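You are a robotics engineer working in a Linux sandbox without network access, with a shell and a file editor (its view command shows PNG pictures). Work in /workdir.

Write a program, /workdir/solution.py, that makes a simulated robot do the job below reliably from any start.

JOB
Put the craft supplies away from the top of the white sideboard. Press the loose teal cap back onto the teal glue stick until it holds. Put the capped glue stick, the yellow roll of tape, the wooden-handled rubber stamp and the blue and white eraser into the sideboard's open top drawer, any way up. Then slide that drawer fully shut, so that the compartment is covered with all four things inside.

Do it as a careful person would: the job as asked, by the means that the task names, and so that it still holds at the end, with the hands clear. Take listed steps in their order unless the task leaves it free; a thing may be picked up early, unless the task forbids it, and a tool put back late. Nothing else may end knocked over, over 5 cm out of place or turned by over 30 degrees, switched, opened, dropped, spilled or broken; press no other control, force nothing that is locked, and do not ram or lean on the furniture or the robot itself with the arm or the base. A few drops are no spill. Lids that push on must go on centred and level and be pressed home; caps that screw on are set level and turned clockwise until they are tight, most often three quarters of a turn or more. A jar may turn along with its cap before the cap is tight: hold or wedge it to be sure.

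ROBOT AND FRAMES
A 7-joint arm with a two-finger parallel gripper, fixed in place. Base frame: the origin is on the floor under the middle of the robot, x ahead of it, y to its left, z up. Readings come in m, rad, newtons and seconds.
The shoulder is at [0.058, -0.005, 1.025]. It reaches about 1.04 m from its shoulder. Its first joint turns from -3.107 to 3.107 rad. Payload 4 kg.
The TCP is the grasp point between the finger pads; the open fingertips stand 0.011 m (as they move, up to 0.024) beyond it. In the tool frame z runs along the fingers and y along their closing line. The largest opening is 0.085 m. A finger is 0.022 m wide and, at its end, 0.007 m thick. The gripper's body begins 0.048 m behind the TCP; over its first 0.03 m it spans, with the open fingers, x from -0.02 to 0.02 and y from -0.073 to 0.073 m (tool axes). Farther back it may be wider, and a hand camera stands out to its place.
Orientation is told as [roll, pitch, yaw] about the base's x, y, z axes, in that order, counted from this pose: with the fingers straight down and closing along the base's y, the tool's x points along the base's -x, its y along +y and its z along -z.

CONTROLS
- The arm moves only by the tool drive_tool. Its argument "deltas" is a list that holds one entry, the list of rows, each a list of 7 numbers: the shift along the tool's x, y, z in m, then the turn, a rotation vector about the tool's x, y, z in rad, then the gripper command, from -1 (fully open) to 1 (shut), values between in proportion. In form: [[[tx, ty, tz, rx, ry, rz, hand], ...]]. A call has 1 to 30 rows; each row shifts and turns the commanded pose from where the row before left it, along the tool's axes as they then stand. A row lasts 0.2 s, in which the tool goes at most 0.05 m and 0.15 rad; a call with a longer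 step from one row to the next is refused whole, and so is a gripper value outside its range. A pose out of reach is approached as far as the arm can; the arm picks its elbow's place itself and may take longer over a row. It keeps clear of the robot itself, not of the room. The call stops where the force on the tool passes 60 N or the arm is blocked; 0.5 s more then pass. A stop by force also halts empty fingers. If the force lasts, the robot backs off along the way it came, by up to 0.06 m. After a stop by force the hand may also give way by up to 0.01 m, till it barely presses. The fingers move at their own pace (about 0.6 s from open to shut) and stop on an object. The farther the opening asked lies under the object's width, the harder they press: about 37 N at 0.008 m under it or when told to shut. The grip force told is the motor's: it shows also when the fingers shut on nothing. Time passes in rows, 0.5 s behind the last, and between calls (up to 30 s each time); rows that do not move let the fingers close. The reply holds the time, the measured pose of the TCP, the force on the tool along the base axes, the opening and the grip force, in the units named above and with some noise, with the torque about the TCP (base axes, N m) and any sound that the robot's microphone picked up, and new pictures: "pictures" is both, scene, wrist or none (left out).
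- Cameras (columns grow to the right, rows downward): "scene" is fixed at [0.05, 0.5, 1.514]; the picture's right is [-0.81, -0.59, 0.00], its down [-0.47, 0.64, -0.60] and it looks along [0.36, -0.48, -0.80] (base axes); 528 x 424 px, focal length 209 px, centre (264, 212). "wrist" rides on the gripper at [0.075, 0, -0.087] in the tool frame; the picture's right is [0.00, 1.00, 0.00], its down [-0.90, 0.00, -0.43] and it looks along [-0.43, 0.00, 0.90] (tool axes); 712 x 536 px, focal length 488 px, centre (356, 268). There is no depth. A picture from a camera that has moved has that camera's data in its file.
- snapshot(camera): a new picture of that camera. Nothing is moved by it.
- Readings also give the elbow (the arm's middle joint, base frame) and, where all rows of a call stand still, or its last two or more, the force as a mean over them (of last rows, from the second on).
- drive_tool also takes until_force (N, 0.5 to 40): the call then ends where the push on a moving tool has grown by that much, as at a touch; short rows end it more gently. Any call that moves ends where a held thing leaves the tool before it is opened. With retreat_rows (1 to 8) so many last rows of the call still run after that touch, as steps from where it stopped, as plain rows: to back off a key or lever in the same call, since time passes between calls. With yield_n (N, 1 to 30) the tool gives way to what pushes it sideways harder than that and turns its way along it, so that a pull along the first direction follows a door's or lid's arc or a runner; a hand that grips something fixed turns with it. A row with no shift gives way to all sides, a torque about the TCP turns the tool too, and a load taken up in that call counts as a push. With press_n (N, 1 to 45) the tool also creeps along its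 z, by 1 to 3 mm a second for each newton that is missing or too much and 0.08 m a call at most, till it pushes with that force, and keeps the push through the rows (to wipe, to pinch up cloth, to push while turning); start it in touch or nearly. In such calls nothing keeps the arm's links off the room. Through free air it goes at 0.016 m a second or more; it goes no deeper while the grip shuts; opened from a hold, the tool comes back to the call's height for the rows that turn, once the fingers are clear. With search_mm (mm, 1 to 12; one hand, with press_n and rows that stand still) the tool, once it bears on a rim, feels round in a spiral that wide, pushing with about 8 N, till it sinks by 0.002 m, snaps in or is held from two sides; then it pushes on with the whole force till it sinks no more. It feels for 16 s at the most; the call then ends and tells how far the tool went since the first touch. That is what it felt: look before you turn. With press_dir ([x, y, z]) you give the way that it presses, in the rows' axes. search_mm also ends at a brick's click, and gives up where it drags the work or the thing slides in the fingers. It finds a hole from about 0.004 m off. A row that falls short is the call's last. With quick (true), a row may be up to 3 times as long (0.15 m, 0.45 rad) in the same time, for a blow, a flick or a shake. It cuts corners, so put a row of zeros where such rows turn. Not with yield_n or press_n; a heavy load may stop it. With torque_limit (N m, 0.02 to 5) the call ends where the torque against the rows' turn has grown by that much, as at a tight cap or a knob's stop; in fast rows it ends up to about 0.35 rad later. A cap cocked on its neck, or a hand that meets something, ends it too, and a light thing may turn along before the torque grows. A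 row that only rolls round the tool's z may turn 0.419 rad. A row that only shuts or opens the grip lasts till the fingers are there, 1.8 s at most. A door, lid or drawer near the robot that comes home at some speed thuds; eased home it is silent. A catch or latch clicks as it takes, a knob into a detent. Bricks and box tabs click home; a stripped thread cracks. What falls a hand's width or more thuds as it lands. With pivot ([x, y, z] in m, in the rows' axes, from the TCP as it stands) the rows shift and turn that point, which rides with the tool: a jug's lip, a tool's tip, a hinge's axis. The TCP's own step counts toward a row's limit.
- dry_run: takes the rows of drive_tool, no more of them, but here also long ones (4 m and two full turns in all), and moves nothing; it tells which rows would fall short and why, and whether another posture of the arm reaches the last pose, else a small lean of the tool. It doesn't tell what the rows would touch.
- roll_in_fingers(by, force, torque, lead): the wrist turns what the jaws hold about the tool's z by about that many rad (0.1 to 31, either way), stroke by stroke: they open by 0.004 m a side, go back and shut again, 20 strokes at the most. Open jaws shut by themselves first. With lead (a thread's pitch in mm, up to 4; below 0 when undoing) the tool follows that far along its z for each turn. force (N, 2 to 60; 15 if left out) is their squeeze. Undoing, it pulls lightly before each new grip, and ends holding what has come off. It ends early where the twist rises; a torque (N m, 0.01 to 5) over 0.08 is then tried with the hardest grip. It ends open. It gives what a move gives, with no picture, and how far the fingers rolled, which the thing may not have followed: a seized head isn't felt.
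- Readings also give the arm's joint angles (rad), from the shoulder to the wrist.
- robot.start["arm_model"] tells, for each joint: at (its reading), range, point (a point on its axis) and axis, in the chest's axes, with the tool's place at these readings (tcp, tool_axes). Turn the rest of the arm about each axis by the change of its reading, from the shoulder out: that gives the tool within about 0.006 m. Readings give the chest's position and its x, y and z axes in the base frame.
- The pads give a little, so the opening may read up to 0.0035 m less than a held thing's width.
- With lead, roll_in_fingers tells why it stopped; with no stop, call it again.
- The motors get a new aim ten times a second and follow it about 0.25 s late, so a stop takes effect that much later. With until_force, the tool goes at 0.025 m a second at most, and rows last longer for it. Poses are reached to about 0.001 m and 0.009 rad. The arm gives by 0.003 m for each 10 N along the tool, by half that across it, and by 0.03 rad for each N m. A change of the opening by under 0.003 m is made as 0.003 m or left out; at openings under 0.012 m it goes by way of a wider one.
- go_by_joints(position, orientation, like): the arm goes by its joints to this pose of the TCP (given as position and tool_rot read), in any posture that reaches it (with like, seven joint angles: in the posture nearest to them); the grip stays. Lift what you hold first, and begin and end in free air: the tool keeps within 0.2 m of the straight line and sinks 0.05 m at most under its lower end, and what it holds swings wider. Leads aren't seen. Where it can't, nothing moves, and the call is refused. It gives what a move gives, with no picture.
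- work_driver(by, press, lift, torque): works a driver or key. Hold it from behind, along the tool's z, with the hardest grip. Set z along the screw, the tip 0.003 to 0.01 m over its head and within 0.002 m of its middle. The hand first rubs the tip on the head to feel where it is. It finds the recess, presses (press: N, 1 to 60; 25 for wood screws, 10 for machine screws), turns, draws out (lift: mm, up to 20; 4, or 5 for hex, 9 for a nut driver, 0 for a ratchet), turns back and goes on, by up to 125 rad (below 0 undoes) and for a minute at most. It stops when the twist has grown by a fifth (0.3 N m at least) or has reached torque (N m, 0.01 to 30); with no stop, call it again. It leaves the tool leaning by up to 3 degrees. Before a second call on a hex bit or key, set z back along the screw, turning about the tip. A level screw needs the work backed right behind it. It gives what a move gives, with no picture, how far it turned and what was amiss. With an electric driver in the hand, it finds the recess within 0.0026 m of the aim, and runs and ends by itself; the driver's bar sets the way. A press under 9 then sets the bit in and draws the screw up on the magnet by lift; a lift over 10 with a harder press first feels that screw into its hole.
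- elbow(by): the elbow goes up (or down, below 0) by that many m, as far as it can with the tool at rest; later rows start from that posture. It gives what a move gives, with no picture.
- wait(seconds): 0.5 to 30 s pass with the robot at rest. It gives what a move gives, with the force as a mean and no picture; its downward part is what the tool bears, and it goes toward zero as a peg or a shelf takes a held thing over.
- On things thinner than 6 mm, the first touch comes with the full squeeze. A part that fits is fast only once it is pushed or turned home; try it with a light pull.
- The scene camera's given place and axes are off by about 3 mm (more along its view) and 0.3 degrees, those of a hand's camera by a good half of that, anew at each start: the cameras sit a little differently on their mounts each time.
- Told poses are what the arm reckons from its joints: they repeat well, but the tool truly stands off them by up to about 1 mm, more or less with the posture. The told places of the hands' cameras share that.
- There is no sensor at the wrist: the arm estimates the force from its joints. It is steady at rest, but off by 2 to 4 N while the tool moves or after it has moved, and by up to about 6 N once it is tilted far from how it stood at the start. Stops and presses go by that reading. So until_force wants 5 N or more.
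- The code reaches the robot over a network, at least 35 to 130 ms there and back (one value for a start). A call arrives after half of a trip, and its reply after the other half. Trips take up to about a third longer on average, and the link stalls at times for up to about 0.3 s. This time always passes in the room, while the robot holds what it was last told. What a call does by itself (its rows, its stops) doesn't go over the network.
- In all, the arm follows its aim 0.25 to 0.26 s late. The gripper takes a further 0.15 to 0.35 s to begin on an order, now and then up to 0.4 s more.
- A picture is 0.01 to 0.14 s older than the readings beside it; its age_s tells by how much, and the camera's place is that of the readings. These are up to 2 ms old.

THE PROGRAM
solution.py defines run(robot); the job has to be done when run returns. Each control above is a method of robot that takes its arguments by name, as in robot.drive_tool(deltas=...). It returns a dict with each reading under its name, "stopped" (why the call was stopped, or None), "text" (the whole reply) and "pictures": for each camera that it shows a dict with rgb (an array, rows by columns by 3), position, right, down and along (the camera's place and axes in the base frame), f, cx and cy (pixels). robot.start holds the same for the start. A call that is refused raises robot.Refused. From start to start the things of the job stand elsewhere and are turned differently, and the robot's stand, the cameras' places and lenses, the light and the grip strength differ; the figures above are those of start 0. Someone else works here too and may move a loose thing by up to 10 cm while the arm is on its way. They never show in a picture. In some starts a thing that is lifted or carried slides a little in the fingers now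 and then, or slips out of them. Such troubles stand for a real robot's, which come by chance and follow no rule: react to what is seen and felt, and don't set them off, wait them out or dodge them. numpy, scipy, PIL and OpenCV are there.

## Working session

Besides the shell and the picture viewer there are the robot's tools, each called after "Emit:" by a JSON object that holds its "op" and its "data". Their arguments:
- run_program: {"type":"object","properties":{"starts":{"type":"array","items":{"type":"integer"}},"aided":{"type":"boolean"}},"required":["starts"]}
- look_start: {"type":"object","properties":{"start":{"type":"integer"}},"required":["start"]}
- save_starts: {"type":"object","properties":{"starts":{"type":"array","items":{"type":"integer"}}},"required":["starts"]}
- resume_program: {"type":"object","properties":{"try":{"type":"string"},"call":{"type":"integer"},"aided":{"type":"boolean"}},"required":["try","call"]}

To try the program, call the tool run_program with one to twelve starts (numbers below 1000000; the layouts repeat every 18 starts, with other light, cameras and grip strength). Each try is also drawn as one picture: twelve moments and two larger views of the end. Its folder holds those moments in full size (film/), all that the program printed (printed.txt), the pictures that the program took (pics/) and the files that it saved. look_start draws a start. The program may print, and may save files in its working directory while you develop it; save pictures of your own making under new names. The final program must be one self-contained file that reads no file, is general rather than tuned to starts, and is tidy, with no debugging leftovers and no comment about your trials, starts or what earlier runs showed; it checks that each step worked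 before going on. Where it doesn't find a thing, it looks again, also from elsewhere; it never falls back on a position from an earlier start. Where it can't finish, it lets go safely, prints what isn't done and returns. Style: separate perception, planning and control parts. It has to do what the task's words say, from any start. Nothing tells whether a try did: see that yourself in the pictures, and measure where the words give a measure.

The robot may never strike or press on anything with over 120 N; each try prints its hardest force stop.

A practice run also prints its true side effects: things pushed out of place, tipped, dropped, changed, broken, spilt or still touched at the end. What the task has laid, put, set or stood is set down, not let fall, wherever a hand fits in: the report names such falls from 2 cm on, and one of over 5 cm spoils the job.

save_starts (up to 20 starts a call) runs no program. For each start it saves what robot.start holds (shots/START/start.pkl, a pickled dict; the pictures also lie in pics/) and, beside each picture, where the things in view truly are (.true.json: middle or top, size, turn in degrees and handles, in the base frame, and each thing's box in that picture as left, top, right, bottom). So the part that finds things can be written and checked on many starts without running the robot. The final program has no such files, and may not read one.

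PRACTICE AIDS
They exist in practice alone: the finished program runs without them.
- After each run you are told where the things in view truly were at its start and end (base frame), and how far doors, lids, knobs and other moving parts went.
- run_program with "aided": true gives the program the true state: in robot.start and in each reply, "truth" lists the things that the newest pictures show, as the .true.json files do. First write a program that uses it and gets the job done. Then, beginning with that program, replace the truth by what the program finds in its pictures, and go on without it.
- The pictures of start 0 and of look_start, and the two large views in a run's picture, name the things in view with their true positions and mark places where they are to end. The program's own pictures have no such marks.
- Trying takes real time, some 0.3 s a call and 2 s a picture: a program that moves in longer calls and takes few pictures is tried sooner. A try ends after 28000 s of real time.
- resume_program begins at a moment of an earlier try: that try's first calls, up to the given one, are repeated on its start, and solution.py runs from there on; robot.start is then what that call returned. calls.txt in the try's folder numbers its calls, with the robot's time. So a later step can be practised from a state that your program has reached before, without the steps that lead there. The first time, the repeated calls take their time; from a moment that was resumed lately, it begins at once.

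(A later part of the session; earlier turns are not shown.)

```bash
cd /workdir && cat src/i_job.py
```

```text
# ======================================================================================
# The job
# ======================================================================================

class Missing(Trouble):
    """A thing is nowhere to be seen."""


class Job:
    TRIES = 8

    def __init__(self, robot):
        self.arm = Arm(robot)
        self.reach = self.arm.reach
        self.board, self.clutter = None, {}
        self.things = {}                        # where each kind was last seen or put
        self.held, self.held_width = None, 0.0  # what is in the fingers, in the tool frame
        self.missed = []                        # tool poses at which a grasp has failed
        self.placed = set()                     # the kinds that were set down in the drawer
        self.capped = self.shut = False

    # ---- Looking ---------------------------------------------------------------------

    @property
    def kinds(self):
        return ([STICK] if self.capped else [CAP, OPEN_STICK]) + [TAPE, STAMP, ERASER]

    @property
    def loose_kinds(self):
        return [kind for kind in self.kinds if not (self.held and self.held.kind is kind)]

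    @property
    def surroundings(self):
        return Surroundings(self.board, list(self.clutter.values()), list(self.things.values()))

    def in_drawer(self, kind):
        return kind in self.things and self.board.level(self.things[kind]) < self.board.TOP

    def in_hand(self, tool):
        """The held thing as it is with the tool at that pose."""
        return Thing(self.held.kind, tool @ self.held.pose)

    def viewpoint(self, x, y, z, distance, pitch):
        target = self.board.frame.outer([x, y, z])
        return viewpoint(target, self.board.heading, distance, pitch, self.arm.mount, self.reach)

    def look_from(self, pose):
        self.move(*self.route(pose), pictures="wrist")
        return self.arm.view(held=self.held)

    def find_sideboard(self):
        """Guesses its place from all pictures so far and checks the guess from above the drawer."""
        arm = self.arm
        views = [arm.scene_view(), arm.view()]
        for aside in (0, 0, 0.7, -0.7, 0, 1.4, -1.4, 0):
            self.board = guess_sideboard(views)[0]
            pose = lookout(self.viewpoint(-0.1, 0, 0.75, 0.5, 0.55), aside, self.reach)
            with contextlib.suppress(Stopped):
                if not arm.swing_to(pose):
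                    arm.go(pose)
            views.append(arm.look())
            self.board, plainness = max((fit_sideboard(views[2:], guess) for guess in guess_sideboard(views)[:3]),
                                        key=lambda fit: fit[1])
            if plainness > 0.35:
                return views[-1]
        raise Missing("the sideboard and its open drawer were not found")

    def survey(self, shift=0.0, drawer_view=None):
        """Looks over the whole top and finds what is on it: from above, and if that is not enough, from the front."""
        self.arm.asked = self.arm.asked if self.held else WIDE_OPEN
        wanted, views = [kind for kind in self.loose_kinds if not self.in_drawer(kind)], []
        for x, pitch in ((0.13, 0.75 - 2 * abs(shift)), (0.0, 0.8)):
            sides = np.array([0.15, -0.08, -0.31]) + shift
            if self.board.frame.inner(self.arm.pose.p)[1] < sides[1]:
                sides = sides[::-1]
            views += [self.look_from(self.viewpoint(x, y, self.board.TOP, 0.43, pitch)) for y in sides]
            if drawer_view and drawer_view not in views:
                views.append(drawer_view)
                self.board = fit_sideboard(views, self.board)[0]
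                self.clutter["drawer"] = Clutter.in_drawer(views, self.board)
            found = find_all(views, wanted, self.board.TOP, lambda point: self.board.over_top(point, -0.02))
            if len(found) == len(wanted):
                break
        self.things = {kind: thing for kind, thing in self.things.items() if self.in_drawer(kind)}
        self.things.update({thing.kind: thing for thing in found})
        self.clutter["top"] = Clutter.on_top(views, self.board, found)

    def inspect_drawer(self, shift=0.0):
        """Looks into the drawer and notes which of the supplies are in it."""
        board = self.board
        self.arm.asked = self.arm.asked if self.held else WIDE_OPEN
        views = [self.look_from(self.viewpoint(x, y + shift, board.FLOOR, 0.46, pitch))
                 for x, y, pitch in ((-0.1, 0.07, 0.45), (-0.06, -0.07, 0.6))]
        for view in views:
            view.cover(board.frame.outer(corners((0, -0.4, board.TOP), (0.3, 0.4, board.TOP))))
        wanted = [kind for kind in self.loose_kinds if self.in_drawer(kind) or kind not in self.things]
        found = find_all(views, wanted, board.FLOOR, board.over_drawer)
        self.things = {kind: thing for kind, thing in self.things.items() if kind not in wanted}
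        self.things.update({thing.kind: thing for thing in found})

    def locate(self, kind):
        """Where a thing is. One that is missing is sought on the top and in the drawer."""
        looks = [(self.survey, 0.0), (self.inspect_drawer, 0.0), (self.survey, 0.12), (self.survey, -0.1),
                 (self.inspect_drawer, 0.07), (self.inspect_drawer, -0.07)]
        if not self.board.over_top(self.arm.pose.p):
            looks[:2] = looks[1::-1]
        while kind not in self.things:
            if not looks:
                raise Missing(f"the {kind.name} was not found")
            look, shift = looks.pop(0)
            self.unwind()
            look(shift)
        return self.things[kind]

    def find_near(self, views, old, radius):
        others = [thing for thing in self.things.values() if thing.kind is not old.kind]
        return find(views, old.kind, self.board.level(old), lambda point: np.linalg.norm(point - old.middle) < radius, others)

    def study(self, old, radius=0.12):
        """Looks at a thing from several sides, to tell how it rests. Gives None if it is not about there."""
        self.arm.asked, views, thing = WIDE_OPEN, [], None
        for pose in plan_side_views(old.middle, self.arm.mount, self.reach, self.surroundings):
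            views.append(self.look_from(pose))
            thing = self.find_near(views, old, radius)
            if len(views) > 1 and (not thing or thing.upright):
                break
        self.things.pop(old.kind, None)
        if thing:
            self.things[old.kind], thing.studied = thing, True
        return thing

    def refresh(self, view, wanted):
        """Finds again in a close view what lies nearby, since things may have been moved.
        Gives the wanted kind, if the view shows it."""
        for kind in sorted(self.things, key=lambda other: other is not wanted):
            old = self.things[kind]
            if kind is wanted or np.linalg.norm(old.middle - view.camera.p) < 0.35:
                new = self.find_near([view], old, 0.13)
                if new and old.studied and np.linalg.norm(new.middle - old.middle) < 0.008:
                    old.pose = old.pose.shifted([*(new.middle - old.middle)[:2], 0.0])
                elif new and (kind is wanted or new.likeness > 0.62 and np.linalg.norm(new.middle - old.middle) > 0.01):
                    self.things[kind] = new
                elif kind is wanted:
                    del self.things[kind]
        return self.things.get(wanted)

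    # ---- Moving things ---------------------------------------------------------------

    @property
    def hand_points(self):
        return hand_points(max(self.arm.width, self.arm.asked), self.held)

    def route(self, goal):
        return plan_route(self.arm.aim, goal, self.hand_points, self.reach, self.surroundings, bool(self.held))[1:]

    def back_out(self):
        """Draws the hand out from under the top, if it has reached in there."""
        outward = self.surroundings.way_out(self.arm.aim, self.hand_points)
        if outward.any():
            self.arm.shift(outward + 0.005 * UP)
            self.check_hold()

    def move(self, *stops, pictures="none"):
        try:
            self.arm.go(*stops, step=Arm.CAREFUL if self.held else Arm.FAST, pictures=pictures)
        finally:
            self.check_hold()

    def travel(self, goal):
        self.move(*self.route(goal))

    def unwind(self):
        """Brings the arm back to an easy posture, if it has drifted from it."""
        if self.arm.twisted and not self.held:
            pose = lookout(self.viewpoint(-0.1, 0, 0.75, 0.5, 0.55), 0, self.reach)
            with contextlib.suppress(Stopped):
                self.travel(Pose(pose.p, self.arm.aim.R))
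            if self.arm.pose.p[2] > self.board.TOP + 0.25:
                self.arm.swing_to(pose)
        self.arm.raise_elbow()

    def check_hold(self):
        if self.held and ("left the tool" in (self.arm.reading["stopped"] or "") or self.arm.width < 0.5 * self.held_width):
            name, self.held = self.held.kind.name, None
            raise Trouble(f"the {name} slipped out of the fingers")

    def choose_grasp(self, thing, purpose):
        def cost(pose):
            return purpose(pose) + sum(3 * ramp(np.linalg.norm(pose.R - miss.R), 0.8, 0.2) for miss in self.missed
                                       if np.linalg.norm(pose.p - miss.p) < 0.02)

        for grasp in plan_grasps(thing, self.reach, self.surroundings, cost):
            if self.arm.can_do(self.route(grasp.hover) + [grasp.pose]):
                return grasp
        del self.things[thing.kind]
        raise Trouble(f"the {thing.kind.name} is out of reach")

    def pick(self, kind, purpose=lambda pose: 0.0):
        """Takes a thing, after a close look at it. The fingers end shut on it, at its place."""
        arm, thing = self.arm, self.locate(kind)
        self.unwind()
        grasp = self.choose_grasp(thing, purpose)
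        for _ in range(4):
            arm.asked = grasp.opening if self.in_drawer(kind) or grasp.crowding > 2.0 else WIDE_OPEN
            before, thing = thing.middle, self.refresh(self.look_from(grasp.hover), kind)
            if not thing:
                raise Trouble(f"the {kind.name} is not where it was")
            grasp = self.choose_grasp(thing, lambda pose: purpose(pose) + 0.3 * np.linalg.norm(pose.R - arm.aim.R))
            if np.linalg.norm(thing.middle - before) < 0.012:
                break
        arm.asked = grasp.opening
        self.travel(grasp.hover)
        del self.things[kind]
        self.missed.append(grasp.pose)
        met = arm.feel(0.5 * (grasp.pose.p - arm.aim.p), 8)
        overlap, share = match(arm.look(), kind, thing.pose)
        if share > 0.3 and overlap < 0.25:
            raise Trouble(f"the {kind.name} has been moved")
        if (met or arm.feel(grasp.pose.p - arm.aim.p, 8)) and not arm.near(grasp.pose, 0.004, 0.05):
            raise Trouble(f"the fingers met something on their way to the {kind.name}")
        arm.set_fingers(0.0)
        if not -0.007 < arm.width - grasp.width < 0.004:
            raise Trouble(f"the fingers did not close on the {kind.name} as they should")
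        self.missed.pop()
        in_hand = arm.pose.inverse() @ thing.pose
        off_middle = (arm.pose.inner(thing.middle) - grasp.pose.inner(thing.middle))[1]
        self.held, self.held_width = Thing(kind, in_hand.shifted([0, -off_middle, 0])), arm.width
        self.back_out()

    def set_down(self, spots, tilts=(0.0,), purpose=lambda pose: 0.0):
        """Lowers the held thing onto the best of the spots until it rests, and lets go."""
        arm = self.arm
        poses = plan_set_downs(self.held, self.held_width, arm.aim, spots, self.reach, self.surroundings, tilts, purpose)
        pose = next((p for p in poses if arm.can_do(self.route(p))), None)
        if not pose:
            raise Trouble(f"there is no room to put the {self.held.kind.name} down")
        self.travel(pose.shifted(0.03 * UP))
        self.lower(pose.p[2])
        self.let_go()

    def lower(self, height):
        """Goes down until the held thing rests, which it should with the TCP at that height."""
        arm = self.arm
        for _ in range(4):
            before = arm.pose.p[2]
            arm.feel(UP * (height - 0.012 - before), 6)
            self.check_hold()
            if arm.pose.p[2] < height + 0.004 or before - arm.pose.p[2] < 0.002:
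                return

    def let_go(self):
        """Opens the fingers and rises into free air."""
        arm = self.arm
        if self.held:
            self.things[self.held.kind] = self.in_hand(arm.pose)
        self.held, arm.aim = None, arm.pose
        arm.set_fingers(min(arm.width + 0.02, WIDE_OPEN))
        self.back_out()
        arm.shift(0.04 * UP)
        arm.go(arm.aim.shifted(max(self.board.TOP + 0.11 - arm.aim.p[2], 0.03) * UP))
        arm.raise_elbow()

    def stow(self, kind):
        """Sets a thing down in the drawer. One that has fallen into it is laid anew, if the hand fits in."""
        if not self.held:
            thing = self.locate(kind)
            if self.in_drawer(kind):
                grasps = [] if kind in self.placed else plan_grasps(thing, self.reach, self.surroundings)
                self.placed.add(kind)
                if not grasps or grasps[0].crowding > 5.0:
                    return
            self.pick(kind)
        flat = np.ptp(self.in_hand(self.arm.pose).pose.outer(kind.points)[:, 2]) < 0.03
        self.set_down(drawer_spots(self.board, self.arm.pose.p), (0.0, -0.15, -0.3) if flat else (0.0,))
        self.placed.add(kind)

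    # ---- The cap ---------------------------------------------------------------------

    def stand_up(self, kind):
        """Gets a round thing upright on the top, by quarter turns about the fingers' closing line.
        From where the hand cannot turn it, it is first laid down at a better place."""
        board = self.board
        for _ in range(8):
            thing = self.locate(kind)
            on_top = board.level(thing) == board.TOP
            if on_top and not thing.upright:
                thing = self.study(thing)
                if not thing:
                    continue
            if on_top and thing.upright:
                return thing
            self.pick(kind, lambda pose: 4.0 * (on_top and not righting_tilts(self.things[kind], pose)))
            tilts = righting_tilts(self.in_hand(self.arm.pose), self.arm.pose) if on_top else []
            self.set_down(top_spots(board, self.arm.pose.p), tilts + [0.0], lambda pose: lying_cost(self.in_hand(pose), self.reach))
        raise Trouble(f"the {kind.name} would not stand up")

    def cap_stick(self):
        if self.held:
            self.set_down(top_spots(self.board, self.arm.pose.p))
        if OPEN_STICK in self.things and CAP not in self.things:    # a cap that slipped may sit on the stick
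            self.study(Thing(CAP, Pose(np.array([*self.things[OPEN_STICK].middle[:2], self.board.PERCH]), STANDING)), 0.01)
        self.stand_up(CAP)
        stick = self.stand_up(OPEN_STICK)
        self.pick(CAP, lambda pose: capping_cost(pose, stick, self.reach))
        if not self.in_hand(self.arm.pose).upright:
            raise Trouble("the cap is not upright")
        taken = self.held.pose
        for allowance, trust in ((0.0, 1.0), (-0.7, 0.5), (0.7, 0.0)):
            tool, rim = self.measure_fit(taken, trust)
            foot = self.held.pose.p
            if self.arm.thread(plan_hooking(tool, foot, rim, allowance), foot) and self.press_cap(rim):
                return
            self.check_hold()
            self.arm.shift(0.03 * UP)
        raise Trouble("the cap did not go onto the stick")

    def measure_fit(self, taken, trust):
        """Measures the stick, and the cap between the pads, in two close views. Goes to just over the stick.
        Gives the tool axes that hold the cap level and the middle of the neck's rim."""
        arm = self.arm
        for _ in range(3):
            stick = self.locate(OPEN_STICK)
            if not stick.upright or self.in_drawer(OPEN_STICK):
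                raise Trouble("the stick is not standing on the top")
            pairs = plan_stick_views(stick, self.held, self.held_width, arm.pose, self.reach, self.surroundings)
            if not pairs:
                raise Trouble("the stick is out of reach")
            views = [(self.look_from(pose), arm.view(covered=False)) for pose in pairs[0]]
            rim = neck_rim([view for view, _ in views], stick.pose)
            if rim is not None:
                break
            del self.things[OPEN_STICK]
        else:
            raise Trouble("the stick's neck could not be measured")
        stick.pose = Pose(np.array([*rim[:2], stick.pose.p[2]]), np.eye(3))
        cap = fit_held_cap([view for _, view in views], arm.mount, self.held.pose)
        change = self.held.pose.inverse() @ cap
        if np.hypot(*change.p[:2]) > 0.005 or abs(change.p[2]) > 0.008 or change.R[2, 2] < np.cos(0.12):
            raise Trouble("the cap has shifted in the fingers")
        self.held.pose = cap = settle_depth(cap, taken, arm.mount, rim[2] - stick.foot - NECK_TOP, trust)
        tool = level_tool(cap, attitude_angles(arm.aim.R)[0])
        over = Pose(rim + 0.02 * UP - tool @ cap.p, tool)
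        self.move(Pose(np.array([*arm.aim.p[:2], over.p[2]]), tool), over)
        return tool, rim

    def press_cap(self, rim):
        """Presses the seated cap home, harder each time. Tells whether it went; then the hand holds the stick."""
        arm = self.arm
        for force in (18, 26, 34):
            met = arm.feel(-(0.007 + force * Arm.GIVE) * UP, force)
            self.check_hold()
            snapped, tool = "snap" in arm.heard, arm.pose
            home = met and abs(tool.outer(self.held.pose.p)[2] - rim[2] + NECK_TOP - CAP_HOME) < 0.002
            if snapped or home and force == 34:
                self.held, self.capped = Thing(STICK, tool.inverse() @ self.things.pop(OPEN_STICK).pose), True
                arm.shift(0.015 * UP)
                return True
            if not met:
                break
            arm.shift(0.003 * UP)
        return False

    # ---- The drawer ------------------------------------------------------------------

    def check_drawer(self):
        """Looks that all four things are in the drawer, and fetches what turns out not to be."""
        self.inspect_drawer()
        for kind in self.placed - set(self.things):
            try:
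                self.persist(self.stow, kind)
            except Missing:
                print(f"The {kind.name} was set down in the drawer, but does not show there or on the top.")

    def shut_drawer(self):
        arm, board, inward = self.arm, self.board, self.board.frame.R[:, 0]
        self.unwind()
        arm.asked = 0.0
        way = next((w for w in plan_pushes(board, self.reach) if arm.can_do(self.route(w[0]) + w[1:])), None)
        if not way:
            raise Trouble("the drawer's front is out of reach")
        self.travel(way[0])
        why = arm.drive(self.reach.through(way[:-1], Arm.SLOW))
        for force in () if why else (15, 25):
            met = arm.feel(way[-1].p - arm.aim.p + (0.01 + force * Arm.GIVE) * inward, force)
            left = (way[-1].p - arm.pose.p) @ inward
            self.shut = met and left < (0.015 if "click" in arm.heard else 0.008 if force == 25 else -np.inf)
            if self.shut:
                break
            arm.shift(-0.005 * inward)
        arm.shift(-0.05 * inward)
        if not self.shut:
            raise Trouble("the drawer did not go home")
        arm.drive(self.reach.between(arm.aim, arm.aim.shifted(0.15 * UP), Arm.CAREFUL))

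    # ---- All of it -------------------------------------------------------------------

    def persist(self, step, *arguments):
        """Does a step, and after any trouble clears the hand and does it again."""
        for tries_left in reversed(range(self.TRIES)):
            try:
                return step(*arguments)
            except Trouble as trouble:
                if isinstance(trouble, Missing) or not tries_left:
                    raise
                print(f"Trying again: {trouble}.")
                with contextlib.suppress(Trouble):
                    if not self.held:
                        self.let_go()
                    self.unwind()

    def give_up(self):
        """Sets down what is held, wherever the hand is, and moves the hand clear."""
        arm, board = self.arm, self.board
        if self.held:
            with contextlib.suppress(Trouble):
                self.set_down(top_spots(board, arm.pose.p) if board.over_top(arm.pose.p) else drawer_spots(board, arm.pose.p))
        with contextlib.suppress(Trouble):
            if self.held:
                self.lower(board.FLOOR)
            self.let_go()

    def undone(self):
        steps = [] if self.capped else ["the cap is not on the glue stick"]
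        steps += [f"the {kind.name} is not in the drawer" for kind in (STICK, TAPE, STAMP, ERASER) if kind not in self.placed]
        return steps + ([] if self.shut else ["the drawer is not shut"])

    def run(self):
        try:
            self.persist(self.survey, 0.0, self.find_sideboard())
            self.persist(self.cap_stick)
            for kind in self.kinds:
                with contextlib.suppress(Missing):
                    self.persist(self.stow, kind)
            self.persist(self.check_drawer)
            self.persist(self.shut_drawer)
        except Trouble as trouble:
            print(f"Giving up: {trouble}.")
            if self.things or self.held:
                self.give_up()
        print("Not done: " + "; ".join(self.undone()) + "." if self.undone() else "All done.")


def run(robot):
    Job(robot).run()
```

```bash
cd /workdir && cat src/z_dev.py; cat dev.py pics.py st.py ed.py; ls runs | tail -12
```

```text
# ---- development logging ----
import pickle as _pickle, sys as _sys, time as _time, traceback as _tb
np.set_printoptions(suppress=True,linewidth=200,precision=4)
_NAMES=('glue stick cap','glue stick','washi tape roll','rubber stamp','eraser'); _LOG=[]; _F=open('trace.txt','w'); _STATE={'n':0}
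def _say(*a): print(*a,file=_F,flush=True)
def _short(x):
    if isinstance(x,Thing): return f"<{x.kind.name} {np.round(x.middle,4).tolist()} up{x.pose.R[2,2]:.2f} L{x.likeness:.2f}>"
    if isinstance(x,Kind): return x.name
    if isinstance(x,Pose): return f"<{np.round(x.p,4).tolist()} {np.round(attitude_angles(x.R),2).tolist()}>"
    if isinstance(x,Sideboard): return f"<board {np.round(x.numbers,3).tolist()}>"
    if isinstance(x,Grasp): return f"<grasp {_short(x.pose)} {x.width} {x.opening:.3f}>"
    if isinstance(x,(tuple,list)): return '['+' '.join(_short(y) for y in x[:2])+(' ..' if len(x)>2 else '')+']'
    if isinstance(x,np.ndarray): return str(np.round(x,4).tolist()) if x.size<7 else 'arr'
    if isinstance(x,(float,np.floating)): return f"{x:.4g}"
    if isinstance(x,(str,int,bool,np.bool_)) or x is None: return str(x)
    return '_'
def _traced(f,name,args=True):
    def g(*a,**k):
        if args: _say(f">{name}",' '.join(_short(x) for x in a))
        try: r=f(*a,**k)
        except Exception as e: _say(f"!{name} {type(e).__name__} {e}"); raise
        if r is not None or not args: _say(f"={name}",_short(r))
        return r
    return g
for _n in ('find','fit_sideboard','fit_rims','plan_grasps','plan_set_downs','fit_held_cap','neck_rim','plan_stick_views','settle_depth','cap_is_inverted'):
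    if _n in globals(): globals()[_n]=_traced(globals()[_n],_n,False)
for _n,_f in list(vars(Job).items()):
    if callable(_f) and not _n.startswith('_') and _n not in ('in_drawer','undone','viewpoint','route','check_hold','look_from','persist','travel','move','in_hand','find_near','back_out','unwind'): setattr(Job,_n,_traced(_f,_n))
_match=match
def match(view,kind,pose):
    r=_match(view,kind,pose)
    if _sys._getframe(1).f_code.co_name=='pick': _say('=match',_short(r))
    return r
_drive=Arm.thread
def _thread(self,legs,point):
    r=_drive(self,legs,point); _say('note thread',r,np.round((self.pose.outer(point)-legs[-1][0][-1].outer(point))*1e3,1)); return r
Arm.thread=_thread
Arm.can_do=_traced(Arm.can_do,'can_do',False)
class _Robot:
    def __init__(s,r): s._r=r; s.start=r.start; s.Refused=r.Refused; _LOG.append(('start',r.start))
    def __getattr__(s,n):
        def f(**k):
            r=getattr(s._r,n)(**k); _STATE['n']+=1
            if n=='dry_run':
                if r.get('would fall short'): _say('  dry',r['text'][:200].replace('\n',' '))
            elif 'position' in r:
                _say(f"  #{_STATE['n']} {n if n!='drive_tool' else len(k['deltas'][0])} t{r['time']} p{r['position']} w{r['grip_width']} F{r.get('mean force',r['wrist_force'])} q{np.round(r['joint angles'],1).tolist()}",*[f"{a}={b}" for a,b in k.items() if a not in('deltas','pictures')],('STOP:'+r['stopped'].split(':',1)[-1][:70]) if r['stopped'] else '',('HEARD:'+str(r['heard'])) if r.get('heard') else '',f"g{r['grasp_force']}",f"PIC{len(_LOG)}" if r.get('pictures') else '')
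                extra=[l for l in r['text'].split('\n') if not l.startswith(('time','position','tool_rot','wrist_force','mean force','torque','grip_w','grasp_f','joint','elbow','chest','heard','picture','scene','wrist'))]
                if extra and not (r['stopped'] and extra==[r['stopped']]): _say('  TEXT',' | '.join(extra)[:260])
            for t in r.get('truth',[]):
                if t['name'] in _NAMES and r.get('pictures'):
                    old=_STATE.get(t['name']); _STATE[t['name']]=t
                    if old and np.linalg.norm(np.subtract(old['centre'],t['centre']))>.003 and np.linalg.norm(np.subtract(t['centre'],r['position']))>.05: _say('  TRUTH',t['name'],old['centre'],'->',t['centre'],'tilt',t['tilt'])
            if r.get('pictures'): _LOG.append((_STATE['n'],r))
            return r
        return f
_run=run
def run(robot):
    try: _run(_Robot(robot))
    except Exception: _say(_tb.format_exc()); print(_tb.format_exc()[-400:])
    finally: _pickle.dump(_LOG,open('log.pkl','wb'))
import pickle,sys,glob,time,os
sys.path.insert(0,'/workdir')
from lib import *
import lib
from truthlib import board_truth
from logsheet import tile
np.set_printoptions(suppress=True,linewidth=200,precision=4)
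def pose_of(r): return Pose(np.array(r['position']),Rotation.from_euler('xyz',r['tool_rot']).as_matrix()@np.diag([-1.,1,-1]))
def view_of(r,cam='wrist'):
    t=pose_of(r); return View(r['pictures'][cam],[t.outer(corners(*b)) for b in finger_boxes(r['grip_width'])])
def true_board(s):
    x,y,a=board_truth(s); return Sideboard(Pose(np.array([x,y,0]),turn(2,a)),0.28)
NAMES={'glue stick cap':CAP,'glue stick':OPEN_STICK,'washi tape roll':TAPE,'rubber stamp':STAMP,'eraser':ERASER}
def true_things(L):
    T={}
    for _,r in L:
        for t in r.get('truth',[]):
            if t['name'] in NAMES: T[NAMES[t['name']]]=Thing(NAMES[t['name']],Pose(np.array([*t['centre'][:2],t['foot_top_z'][0]]),turn(2,np.radians(t['yaw']))))
    return T
def log(s): return pickle.load(open(sorted(glob.glob(f'/workdir/runs/00[89]_start{s}/log.pkl'))[-1],'rb'))
def draw(v,things=(),edges=(),gain=None,box=None,k=1):
    im=v.rgb*(gain or 225/np.percentile(v.rgb,98)); x0,y0,x1,y1=box or (0,0,*v.size)
    im=np.clip(im,0,255).astype(np.uint8); im=np.pad(im,((400,400),(400,400),(0,0)))[y0+400:y1+400,x0+400:x1+400]
    im=cv2.resize(im,None,fx=k,fy=k,interpolation=cv2.INTER_CUBIC)
    f=lambda P:np.round(np.clip((v.project(P)-[x0,y0]+.5)*k-.5,-9000,9000)*16).astype(np.int32)
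    for t in things:
        for P,c in t.kind.parts: cv2.polylines(im,[cv2.convexHull(f(t.pose.outer(P)))],True,(255,0,0) if c else (255,0,255),1,cv2.LINE_AA,4)
    for P in edges:
        for q in f(P): cv2.circle(im,tuple(map(int,q)),12,(255,0,0),-1,cv2.LINE_AA,4)
    return im
from dev import *
L=pickle.load(open(f'runs/{sys.argv[1]}/log.pkl','rb')); idx=[int(a) for a in sys.argv[2:]] or range(len(L))
n=len(idx); cols=min(n,2 if n<=4 else 3 if n<=6 else 4 if n<=12 else 6)
tile([draw(view_of(L[i][1])) for i in idx],'v/a.png',cols,min(1,1700/712/cols),[f'{i} #{L[i][0]}' for i in idx])
import re,glob,sys,numpy as np
for d in sorted(sum((glob.glob(f'runs/{a}_start*') for a in sys.argv[1:]),[])):
    t=open(d+'/trace.txt').read().split('\n'); out=[]; rim=.876; tk=None
    for l in t:
        if l.startswith('>measure_fit'):
            m=re.findall(r'\[([^\]]*)\]',l)
            if len(m)<2: continue
            tk=[np.array(eval(x)) for x in m[:2]]; trust=l.split()[-1]
        if l.startswith('=neck_rim ['): rim=eval(l[10:])[2]
        if l.startswith('=fit_held_cap') and tk:
            m=[np.array(eval(x)) for x in re.findall(r'\[([^\]]*)\]',l)]
            out.append(f"t{trust} dp{np.round((m[0]-tk[0])*1e3,1).tolist()} sw{m[1][1]-tk[1][1]:+.2f} rim{(rim-.876)*1e3:+.1f}")
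        if l.startswith('note thread') and out: out[-1]+=' '+l.split()[2]
    print(d[5:],' | '.join(out))
def sub(p,a,b):
    p='/workdir/src/'+{'A':'a_head','B':'b_models','C':'c_view','D':'d_board','F':'e_find','R':'f_rims','G':'g_plan','H':'h_arm','J':'i_job','Z':'z_dev'}[p]+'.py'
    s=open(p).read(); assert s.count(a)==1,(p,a,s.count(a)); open(p,'w').write(s.replace(a,b))
029_start5
030_start2
030_start5
031_start18
031_start19
031_start20
031_start21
031_start22
031_start23
031_start24
031_start25
031_start26
```

```bash
cd /workdir && head -40 runs/031_start19/trace.txt | cut -c1-260; echo ....; grep -n "stow\|^!" runs/031_start19/trace.txt | head -40; cat runs/031_start19/printed.txt
```

```text
>run _
>find_sideboard _
  #1 go_by_joints t7.7 p[0.1612, 0.508, 1.1338] w0.0853 F[-0.5, -0.7, -1.0] q[1.7, 0.1, 0.2, 1.6, 0.2, 0.9, -0.5] position=[0.16091361694534712, 0.5081981755372754, 1.1337110623393911] orientation=[0.0, 0.5499999999999998, -2.0725454514882973] like=[1.38498220
  #2 1 t8.4 p[0.1612, 0.508, 1.134] w0.0853 F[-0.49, -0.67, -0.98] q[1.7, 0.1, 0.2, 1.6, 0.2, 0.9, -0.5]   g0.0 PIC1
=fit_sideboard [<board [0.786, -0.632, -0.272, 0.274]> 0.5339]
=fit_sideboard [<board [0.786, -0.637, -0.271, 0.28]> 0.5868]
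=fit_sideboard [<board [0.786, -0.637, -0.271, 0.28]> 0.5869]
=find_sideboard _
>survey _ 0 _
  #3 10 t12.4 p[0.1644, 0.555, 1.1238] w0.0853 F[-0.7, 1.0, -1.8] q[1.7, 0.2, 0.3, 1.5, 0.2, 0.9, -0.5] STOP: the arm was blocked (arm near the robot's body); the commanded pose i  g0.1 PIC2
  TEXT stops so far: 1 | stopped in row 4: the arm was blocked (arm near the robot's body); the commanded pose is now the measured one
!survey Stopped stopped in row 4: the arm was blocked (arm near the robot's body); the commanded pose is now the measured one
>let_go _
  #4 5 t14.0 p[0.165, 0.5541, 1.1253] w0.0853 F[-2.21, -1.92, -1.27] q[1.7, 0.2, 0.3, 1.5, 0.2, 0.9, -0.5]   g0.1 
  TEXT stops so far: 1
  #5 6 t16.2 p[0.1647, 0.5537, 1.1658] w0.0853 F[-0.5, 1.1, -2.3] q[1.8, 0.2, 0.4, 1.4, 0.1, 1.0, -0.4]   g0.1 
  TEXT stops so far: 1
  #6 3 t16.9 p[0.1648, 0.5538, 1.1656] w0.0853 F[-0.4, 1.1, -2.3] q[1.8, 0.2, 0.4, 1.4, 0.1, 1.0, -0.4] STOP: the arm was blocked (arm near the robot's body); the commanded pose i  g0.0 
  TEXT out of reach, approached as far as the arm can: row 1 (row 1: the arm would meet the robot's body; short by 0.028 m and 0.0 rad) | stops so far: 2 | stopped in row 1: the arm was blocked (arm near the robot's body); the commanded pose is now the measure
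!let_go Stopped stopped in row 1: the arm was blocked (arm near the robot's body); the commanded pose is now the measured one
>survey _ 0 _
  #7 9 t18.1 p[0.1689, 0.5917, 1.151] w0.0853 F[-2.1, 1.0, -1.3] q[1.8, 0.3, 0.3, 1.4, 0.2, 0.9, -0.4]   g0.2 PIC3
  TEXT out of reach, approached as far as the arm can: row 3 (row 3: the arm would meet the robot's body; short by 0.036 m and 0.035 rad) | stops so far: 2
!survey Stopped the arm fell short of a pose
>let_go _
  #8 5 t19.6 p[0.1689, 0.5916, 1.151] w0.0853 F[-1.39, 1.33, -2.09] q[1.8, 0.3, 0.3, 1.4, 0.2, 0.9, -0.4]   g0.0 
  TEXT stops so far: 2
  #9 6 t21.4 p[0.1696, 0.5909, 1.1909] w0.0853 F[-1.9, -0.4, -3.3] q[1.7, 0.3, 0.3, 1.3, 0.1, 1.0, -0.4]   g0.1 
  TEXT stops so far: 2
  #10 3 t22.6 p[0.1691, 0.5918, 1.2207] w0.0853 F[-0.47, -1.48, -1.67] q[1.7, 0.3, 0.3, 1.1, 0.1, 1.1, -0.4]   g0.0 
  TEXT the forearm leant on something, up to 7 N | stops so far: 2
>survey _ 0 _
  #11 9 t24.9 p[0.1846, 0.7305, 1.0953] w0.0853 F[-0.19, 0.74, -1.47] q[1.7, 0.6, 0.3, 1.1, 0.2, 0.7, -0.5]   g0.0 PIC4
  TEXT stops so far: 2
  #12 10 t27.6 p[0.3333, 0.5767, 1.0951] w0.0853 F[0.05, 0.16, -2.58] q[1.4, 0.3, 0.3, 1.6, 0.2, 0.5, -0.3]   g0.0 PIC5
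  TEXT stops so far: 2
  #13 10 t30.2 p[0.482, 0.4266, 1.0949] w0.0853 F[-0.36, -0.28, -1.86] q[0.9, 0.2, 0.2, 1.7, -0.1, 0.4, 0.1]   g0.0 PIC6
  TEXT stops so far: 2
=fit_sideboard [<board [0.786, -0.637, -0.271, 0.28]> 0.6584]
=find <cap [0.4086, 0.623, 0.812] up1.00 L0.82>
....
12:!survey Stopped stopped in row 4: the arm was blocked (arm near the robot's body); the commanded pose is now the measured one
20:!let_go Stopped stopped in row 1: the arm was blocked (arm near the robot's body); the commanded pose is now the measured one
24:!survey Stopped the arm fell short of a pose
124:>stow _ glue stick
142:>stow _ tape
193:>stow _ stamp
230:!set_down Trouble the stamp slipped out of the fingers
231:!stow Trouble the stamp slipped out of the fingers
239:>stow _ stamp
323:!locate Missing the stamp was not found
324:!stow Missing the stamp was not found
325:>stow _ eraser
Trying again: stopped in row 4: the arm was blocked (arm near the robot's body); the commanded pose is now the measured one.
Trying again: the arm fell short of a pose.
Trying again: the stamp slipped out of the fingers.
Not done: the stamp is not in the drawer.
```

```bash
cd /workdir && sed -n 215,400p runs/031_start19/trace.txt | grep -v "stops so far" | cut -c1-200 | grep -v "^=find None" | head -120; ls runs/031_start19
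```

```text
  #60 11 t146.1 p[0.4714, 0.5979, 0.9179] w0.0585 F[0.3, 0.3, -0.6] q[1.1, 1.0, 0.4, 0.8, -0.4, 1.2, 0.2] until_force=8   g0.1 
  #61 1 t146.9 p[0.4714, 0.5978, 0.9182] w0.0585 F[0.46, 0.08, -1.01] q[1.1, 1.0, 0.4, 0.8, -0.4, 1.2, 0.2]   g0.0 PIC14
=match [0.9007 0.9996]
  #62 11 t149.7 p[0.4746, 0.6026, 0.8628] w0.0585 F[0.0, 0.8, 1.6] q[1.1, 1.0, 0.4, 0.9, -0.4, 1.1, 0.2] until_force=8   g0.0 
  #63 5 t151.7 p[0.4753, 0.6029, 0.8637] w0.0313 F[-0.17, 0.94, 1.73] q[1.1, 1.0, 0.4, 0.9, -0.4, 1.1, 0.2]   g32.8 
>set_down _ [[[0.2388, 0.4108, 0.576] 0.1934] [[0.2212, 0.4285, 0.576] 0.1803] ..] [0]
=plan_set_downs [<[0.1681, 0.5878, 0.6399] [1.31, 0.25, 0.0]> <[0.1681, 0.5878, 0.6399] [1.57, 0.25, 0.0]> ..]
=can_do True
  #65 27 t157.1 p[0.1689, 0.5876, 0.757] w0.0041 F[-0.3, 0.3, 0.5] q[1.6, 0.9, 0.3, 1.6, -0.4, 0.5, 0.2] STOP: the held thing left the tool; the commanded pose is now the measured  HEARD:thud g2.7 
!set_down Trouble the stamp slipped out of the fingers
!stow Trouble the stamp slipped out of the fingers
>let_go _
  #66 5 t159.1 p[0.1691, 0.5875, 0.7571] w0.0241 F[-1.04, 0.09, 0.94] q[1.6, 0.9, 0.3, 1.6, -0.4, 0.5, 0.2]   g0.1 
  #67 6 t161.0 p[0.1686, 0.5874, 0.7973] w0.0241 F[-0.3, -0.2, -1.2] q[1.6, 0.8, 0.3, 1.6, -0.4, 0.6, 0.2]   g0.0 
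  #68 5 t162.5 p[0.1686, 0.5867, 0.9101] w0.0241 F[0.02, -0.13, 0.64] q[1.6, 0.6, 0.4, 1.5, -0.3, 0.8, 0.1]   g0.0 
>stow _ stamp
>locate _ stamp
>inspect_drawer _ 0
  #69 7 t166.3 p[0.124, 0.5923, 0.9251] w0.0853 F[0.36, 0.07, -1.2] q[1.7, 0.5, 0.2, 1.7, 0.1, 0.5, -0.5]   g0.0 PIC15
  TRUTH glue stick [0.204, 0.519, 0.617] -> [0.27, 0.467, 0.588] tilt 90
  TRUTH rubber stamp [0.475, 0.604, 0.839] -> [0.196, 0.529, 0.591] tilt 89
  TRUTH glue stick cap [0.204, 0.519, 0.654] -> [0.299, 0.49, 0.588] tilt 90
  #70 8 t168.5 p[0.2199, 0.4794, 0.9166] w0.0853 F[-1.07, 0.92, -0.49] q[1.7, 0.4, 0.4, 2.1, 0.4, 0.1, -0.7]   g0.1 PIC16
=find <glue stick [0.2725, 0.469, 0.589] up0.00 L0.76>
=find <tape [0.1313, 0.6587, 0.5835] up1.00 L0.78>
>survey _ 0
  #71 13 t172.2 p[0.4814, 0.4256, 1.0958] w0.0853 F[-0.87, 1.49, -1.99] q[0.8, 0.2, -0.0, 1.7, -0.0, 0.5, 0.0]   g0.1 PIC17
  #72 10 t174.8 p[0.3334, 0.5766, 1.0955] w0.0853 F[-0.52, 0.94, -2.04] q[1.3, 0.3, 0.1, 1.6, 0.3, 0.5, -0.5]   g0.0 PIC18
  #73 10 t177.4 p[0.1842, 0.7303, 1.095] w0.0853 F[-1.7, -0.1, -2.5] q[1.6, 0.6, 0.1, 1.1, 0.4, 0.7, -0.6]   g0.2 PIC19
=find <eraser [0.5963, 0.6689, 0.806] up1.00 L0.69>
  #74 8 t180.8 p[0.0914, 0.623, 1.0882] w0.0853 F[-0.86, 0.15, -2.13] q[1.6, 0.3, -0.2, 1.6, 0.8, 0.7, -1.2]   g0.1 PIC20
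  #75 10 t183.4 p[0.2365, 0.4697, 1.0888] w0.0853 F[-0.52, 0.66, -3.06] q[1.3, 0.0, -0.1, 2.0, 0.7, 0.4, -1.0]   g0.1 PIC21
  #76 10 t186.0 p[0.3792, 0.3237, 1.0889] w0.0853 F[-0.62, 0.84, -1.58] q[1.2, -0.1, 0.4, 2.2, 0.2, 0.3, -0.2]   g0.1 PIC22
=find <eraser [0.5967, 0.6689, 0.806] up1.00 L0.69>
>survey _ 0.12
  #77 11 t189.7 p[0.4515, 0.5607, 1.1168] w0.0853 F[-0.1, 0.05, -1.1] q[1.2, 0.6, 0.4, 1.0, -0.2, 1.1, 0.0]   g0.0 PIC23
  #78 10 t192.2 p[0.2787, 0.6917, 1.1097] w0.0853 F[0.11, 0.18, -2.33] q[1.5, 0.6, 0.4, 1.0, -0.1, 1.0, -0.2]   g0.1 PIC24
  #79 9 t194.7 p[0.1475, 0.8129, 1.1002] w0.0853 F[0.08, -0.66, -2.74] q[1.5, 0.8, 0.2, 0.7, -0.2, 0.9, 0.1]   g0.0 PIC25
=find <eraser [0.598, 0.6673, 0.806] up1.00 L0.65>
  #80 9 t198.6 p[0.0143, 0.7042, 1.0889] w0.0853 F[0.37, -0.45, -2.24] q[2.4, 0.7, 1.1, 1.3, -0.4, 0.7, -0.3]   g0.0 PIC26
  #81 10 t202.6 p[0.1616, 0.5483, 1.0882] w0.0853 F[0.69, -0.02, -2.64] q[2.7, 0.6, 1.7, 1.9, -1.0, 0.6, 0.4]   g0.1 PIC27
  #82 10 t206.1 p[0.305, 0.399, 1.0888] w0.0853 F[-0.73, 1.11, -0.87] q[2.4, 0.8, 2.2, 2.1, -1.3, 1.0, 1.1]   g0.0 PIC28
=find <eraser [0.5973, 0.6677, 0.806] up1.00 L0.65>
  #83 9 t209.2 p[0.153, 0.5091, 1.1333] w0.0853 F[-1.34, 0.9, -1.66] q[2.6, 1.0, 2.2, 1.8, -1.2, 1.2, 0.4]   g0.0 
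  #84 elbow t211.2 p[0.153, 0.509, 1.1333] w0.0853 F[0.0, 1.0, -2.2] q[2.8, 0.7, 1.9, 1.8, -0.7, 0.8, 0.1] by=0.25   g0.1 
>survey _ -0.1
  #85 11 t214.0 p[0.2808, 0.7148, 1.1137] w0.0853 F[-0.56, 0.23, -1.31] q[1.7, 0.9, 1.2, 0.7, -0.9, 1.3, 0.1]   g0.1 PIC29
  #86 10 t216.6 p[0.4364, 0.5573, 1.1146] w0.0853 F[-0.47, 0.47, -1.22] q[1.6, 0.7, 1.3, 1.2, -0.9, 1.2, 0.4]   g0.1 PIC30
  #87 10 t219.2 p[0.5924, 0.402, 1.115] w0.0853 F[-0.12, 1.08, -1.0] q[1.2, 0.7, 1.3, 1.2, -1.0, 1.2, 0.6]   g0.1 PIC31
=find <eraser [0.5958, 0.6676, 0.806] up1.00 L0.68>
  #88 10 t223.4 p[0.4415, 0.2611, 1.089] w0.0853 F[-0.96, 0.75, -1.2] q[1.3, -0.1, 0.7, 2.1, -0.1, 0.3, 0.2]   g0.0 PIC32
  #89 10 t226.0 p[0.2989, 0.4056, 1.0886] w0.0853 F[0.27, 0.75, -1.5] q[1.1, -0.1, -0.1, 2.1, 0.5, 0.4, -0.7]   g0.1 PIC33
  #90 10 t228.6 p[0.1551, 0.5552, 1.0884] w0.0853 F[-0.35, 0.23, -1.87] q[1.3, 0.2, -0.3, 1.8, 0.9, 0.6, -1.2]   g0.1 PIC34
=find <eraser [0.5961, 0.668, 0.806] up1.00 L0.68>
>inspect_drawer _ 0.07
  #91 10 t232.0 p[0.0757, 0.641, 0.9242] w0.0853 F[-0.43, -0.18, -0.79] q[1.4, 0.7, -0.4, 1.5, 0.7, 0.8, -1.0]   g0.1 PIC35
  #92 8 t234.2 p[0.1743, 0.5268, 0.9157] w0.0853 F[-0.23, 0.16, -1.84] q[1.5, 0.4, -0.1, 2.0, 1.1, 0.3, -1.4]   g0.0 PIC36
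=find <glue stick [0.2733, 0.4689, 0.589] up0.00 L0.77>
=find <tape [0.1313, 0.6589, 0.5835] up1.00 L0.78>
>inspect_drawer _ -0.07
  #93 6 t236.6 p[0.1725, 0.5432, 0.9241] w0.0853 F[-0.33, 0.07, -0.47] q[1.2, 0.5, -0.4, 1.8, 0.7, 0.6, -1.0]   g0.1 PIC37
  #94 8 t239.0 p[0.2656, 0.4322, 0.916] w0.0853 F[-0.8, 0.26, -1.33] q[1.3, 0.3, 0.1, 2.2, 1.2, 0.1, -1.5]   g0.1 PIC38
=find <glue stick [0.2729, 0.4694, 0.589] up0.00 L0.77>
=find <tape [0.1314, 0.6588, 0.5835] up1.00 L0.81>
!locate Missing the stamp was not found
!stow Missing the stamp was not found
>stow _ eraser
>locate _ eraser
=locate <eraser [0.5961, 0.668, 0.806] up1.00 L0.68>
>pick _ eraser
>locate _ eraser
=locate <eraser [0.5961, 0.668, 0.806] up1.00 L0.68>
>choose_grasp _ <eraser [0.5961, 0.668, 0.806] up1.00 L0.68> _
=plan_grasps [<grasp <[0.5953, 0.6647, 0.8243] [1.33, 0.65, 0.0]> 0.062 0.085> <grasp <[0.595, 0.6634, 0.8239] [1.33, 0.75, 0.0]> 0.062 0.085> ..]
=can_do True
=choose_grasp <grasp <[0.5953, 0.6647, 0.8243] [1.33, 0.65, 0.0]> 0.062 0.085>
  #96 14 t243.1 p[0.5884, 0.6377, 0.9257] w0.0853 F[0.36, -0.21, -2.03] q[0.5, 1.2, -1.0, 0.8, 0.8, 0.9, 0.3]   g0.0 PIC39
>refresh _ _ eraser
=find <eraser [0.5985, 0.6658, 0.806] up1.00 L0.74>
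=refresh <eraser [0.5985, 0.6658, 0.806] up1.00 L0.74>
>choose_grasp _ <eraser [0.5985, 0.6658, 0.806] up1.00 L0.74> _
=plan_grasps [<grasp <[0.5974, 0.6625, 0.8243] [1.25, 0.65, -0.0]> 0.062 0.085> <grasp <[0.597, 0.6613, 0.8239] [1.25, 0.75, -0.0]> 0.062 0.085> ..]
=can_do True
=choose_grasp <grasp <[0.5974, 0.6625, 0.8243] [1.25, 0.65, -0.0]> 0.062 0.085>
  #98 5 t244.9 p[0.5884, 0.6358, 0.9252] w0.0853 F[-0.89, -0.47, -1.93] q[0.5, 1.2, -1.0, 0.8, 0.8, 0.8, 0.1]   g0.0 
  #99 11 t247.6 p[0.5927, 0.6483, 0.8746] w0.0853 F[0.7, 0.1, -1.7] q[0.5, 1.2, -0.9, 0.8, 0.8, 0.8, 0.1] until_force=8   g0.0 
  #100 1 t248.4 p[0.5928, 0.6485, 0.8751] w0.0853 F[1.28, -0.45, -1.6] q[0.5, 1.2, -0.9, 0.8, 0.8, 0.8, 0.1]   g0.0 PIC40
=match [0.7306 0.9995]
  #101 11 t251.2 p[0.5975, 0.6615, 0.8237] w0.0853 F[-0.4, 0.2, -0.4] q[0.5, 1.3, -0.9, 0.8, 0.8, 0.7, 0.2] until_force=8   g0.1 
  #102 5 t253.6 p[0.5976, 0.6612, 0.8246] w0.0619 F[-0.35, 0.28, -0.12] q[0.5, 1.3, -0.9, 0.8, 0.8, 0.7, 0.2]   g32.9 
>set_down _ [[[0.2388, 0.4108, 0.576] 0.1934] [[0.2212, 0.4285, 0.576] 0.1803] ..] [0 -0.15 ..]
=plan_set_downs [<[0.1527, 0.6013, 0.6006] [2.09, 0.65, 0.0]> <[0.2046, 0.5831, 0.6006] [1.83, 0.65, 0.0]> ..]
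=can_do True
  #104 30 t265.1 p[0.1528, 0.6012, 0.6709] w0.0619 F[1.1, -0.1, -2.1] q[0.8, 1.2, -0.6, 1.7, 1.1, -0.0, 0.0]   g33.2 
  #105 4 t266.5 p[0.1529, 0.6001, 0.6296] w0.0619 F[-0.02, -1.26, -2.03] q[0.8, 1.3, -0.5, 1.7, 1.1, -0.1, 0.1]   g32.7 
>lower _ 0.6006
  #106 9 t268.8 p[0.1524, 0.6006, 0.6001] w0.0619 F[-0.5, -1.9, -3.5] q[0.9, 1.3, -0.5, 1.6, 1.1, -0.2, 0.1] until_force=6 STOP: the force on the tool changed by as much as was asked; the commanded   
>let_go _
  #107 5 t270.8 p[0.1535, 0.6006, 0.6004] w0.0819 F[0.75, -2.68, -3.34] q[0.9, 1.3, -0.5, 1.6, 1.1, -0.2, 0.1]   g0.0 
  #108 6 t272.5 p[0.1534, 0.6001, 0.6399] w0.0819 F[0.7, -1.5, -2.1] q[0.8, 1.3, -0.5, 1.7, 1.1, -0.1, 0.1]   g0.0 
  #109 9 t274.9 p[0.153, 0.6, 0.9106] w0.0819 F[0.62, -2.3, -1.8] q[0.5, 1.0, -1.2, 1.7, 0.9, 0.6, 0.2]   g0.0 
  #110 elbow t279.2 p[0.1528, 0.6005, 0.9103] w0.0819 F[-0.4, -1.9, -1.8] q[1.0, 0.6, -0.2, 1.7, -0.8, 0.6, 1.6] by=0.25   g0.0 
>check_drawer _
>inspect_drawer _
  #111 13 t284.6 p[0.1253, 0.592, 0.9249] w0.0847 F[0.65, 0.36, -1.62] q[1.7, 0.5, 0.2, 1.7, 0.1, 0.5, -0.5]   g0.1 PIC41
  TRUTH eraser [0.599, 0.667, 0.806] -> [0.151, 0.606, 0.581] tilt 0
  #112 8 t286.8 p[0.2213, 0.4797, 0.9168] w0.0847 F[-0.56, 1.32, -1.71] q[1.7, 0.4, 0.5, 2.1, 0.3, 0.1, -0.6]   g0.1 PIC42
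=find <glue stick [0.2725, 0.4688, 0.589] up0.00 L0.77>
=find <tape [0.1314, 0.6588, 0.5835] up1.00 L0.78>
=find <eraser [0.1508, 0.6062, 0.582] up1.00 L0.69>
>shut_drawer _
=can_do True
  #114 11 t292.2 p[0.0434, 0.4263, 0.7573] w0.0 F[-0.59, 1.28, -1.03] q[1.8, 0.7, 0.0, 2.1, 0.9, 0.3, -1.9]   g24.6 
  #115 30 t298.8 p[0.1976, 0.5808, 0.7529] w0.0 F[-3.6, -1.9, -1.4] q[2.1, 1.1, 0.8, 1.9, 1.0, -0.2, -2.0]   g22.8 
  #116 6 t300.6 p[0.229, 0.6123, 0.7527] w0.0 F[-3.1, -3.6, -2.2] q[2.0, 1.1, 0.7, 1.8, 1.1, -0.1, -2.0]   g22.9 
  #117 12 t303.0 p[0.2507, 0.6349, 0.7529] w0.0 F[-2.5, -2.0, -1.0] q[1.8, 1.0, 0.6, 1.7, 1.1, -0.0, -2.0] until_force=15 STOP: the force on the tool changed by as much as was asked; the commanded  HE
  #118 7 t305.0 p[0.2157, 0.5998, 0.7527] w0.0 F[0.3, 1.3, -1.6] q[2.0, 1.1, 0.8, 1.8, 1.0, -0.1, -2.0]   g24.1 
  #119 7 t306.9 p[0.2143, 0.5989, 0.9028] w0.0 F[-0.9, 0.3, -3.2] q[1.7, 0.6, 0.2, 1.8, 1.0, 0.4, -1.6]   g24.4 
calls.txt
film
film.png
log.pkl
pics
printed.txt
solution.py
trace.txt
```

```bash
cd /workdir && python pics.py 031_start19 15 16 37 42
```

```text
(no output)
```

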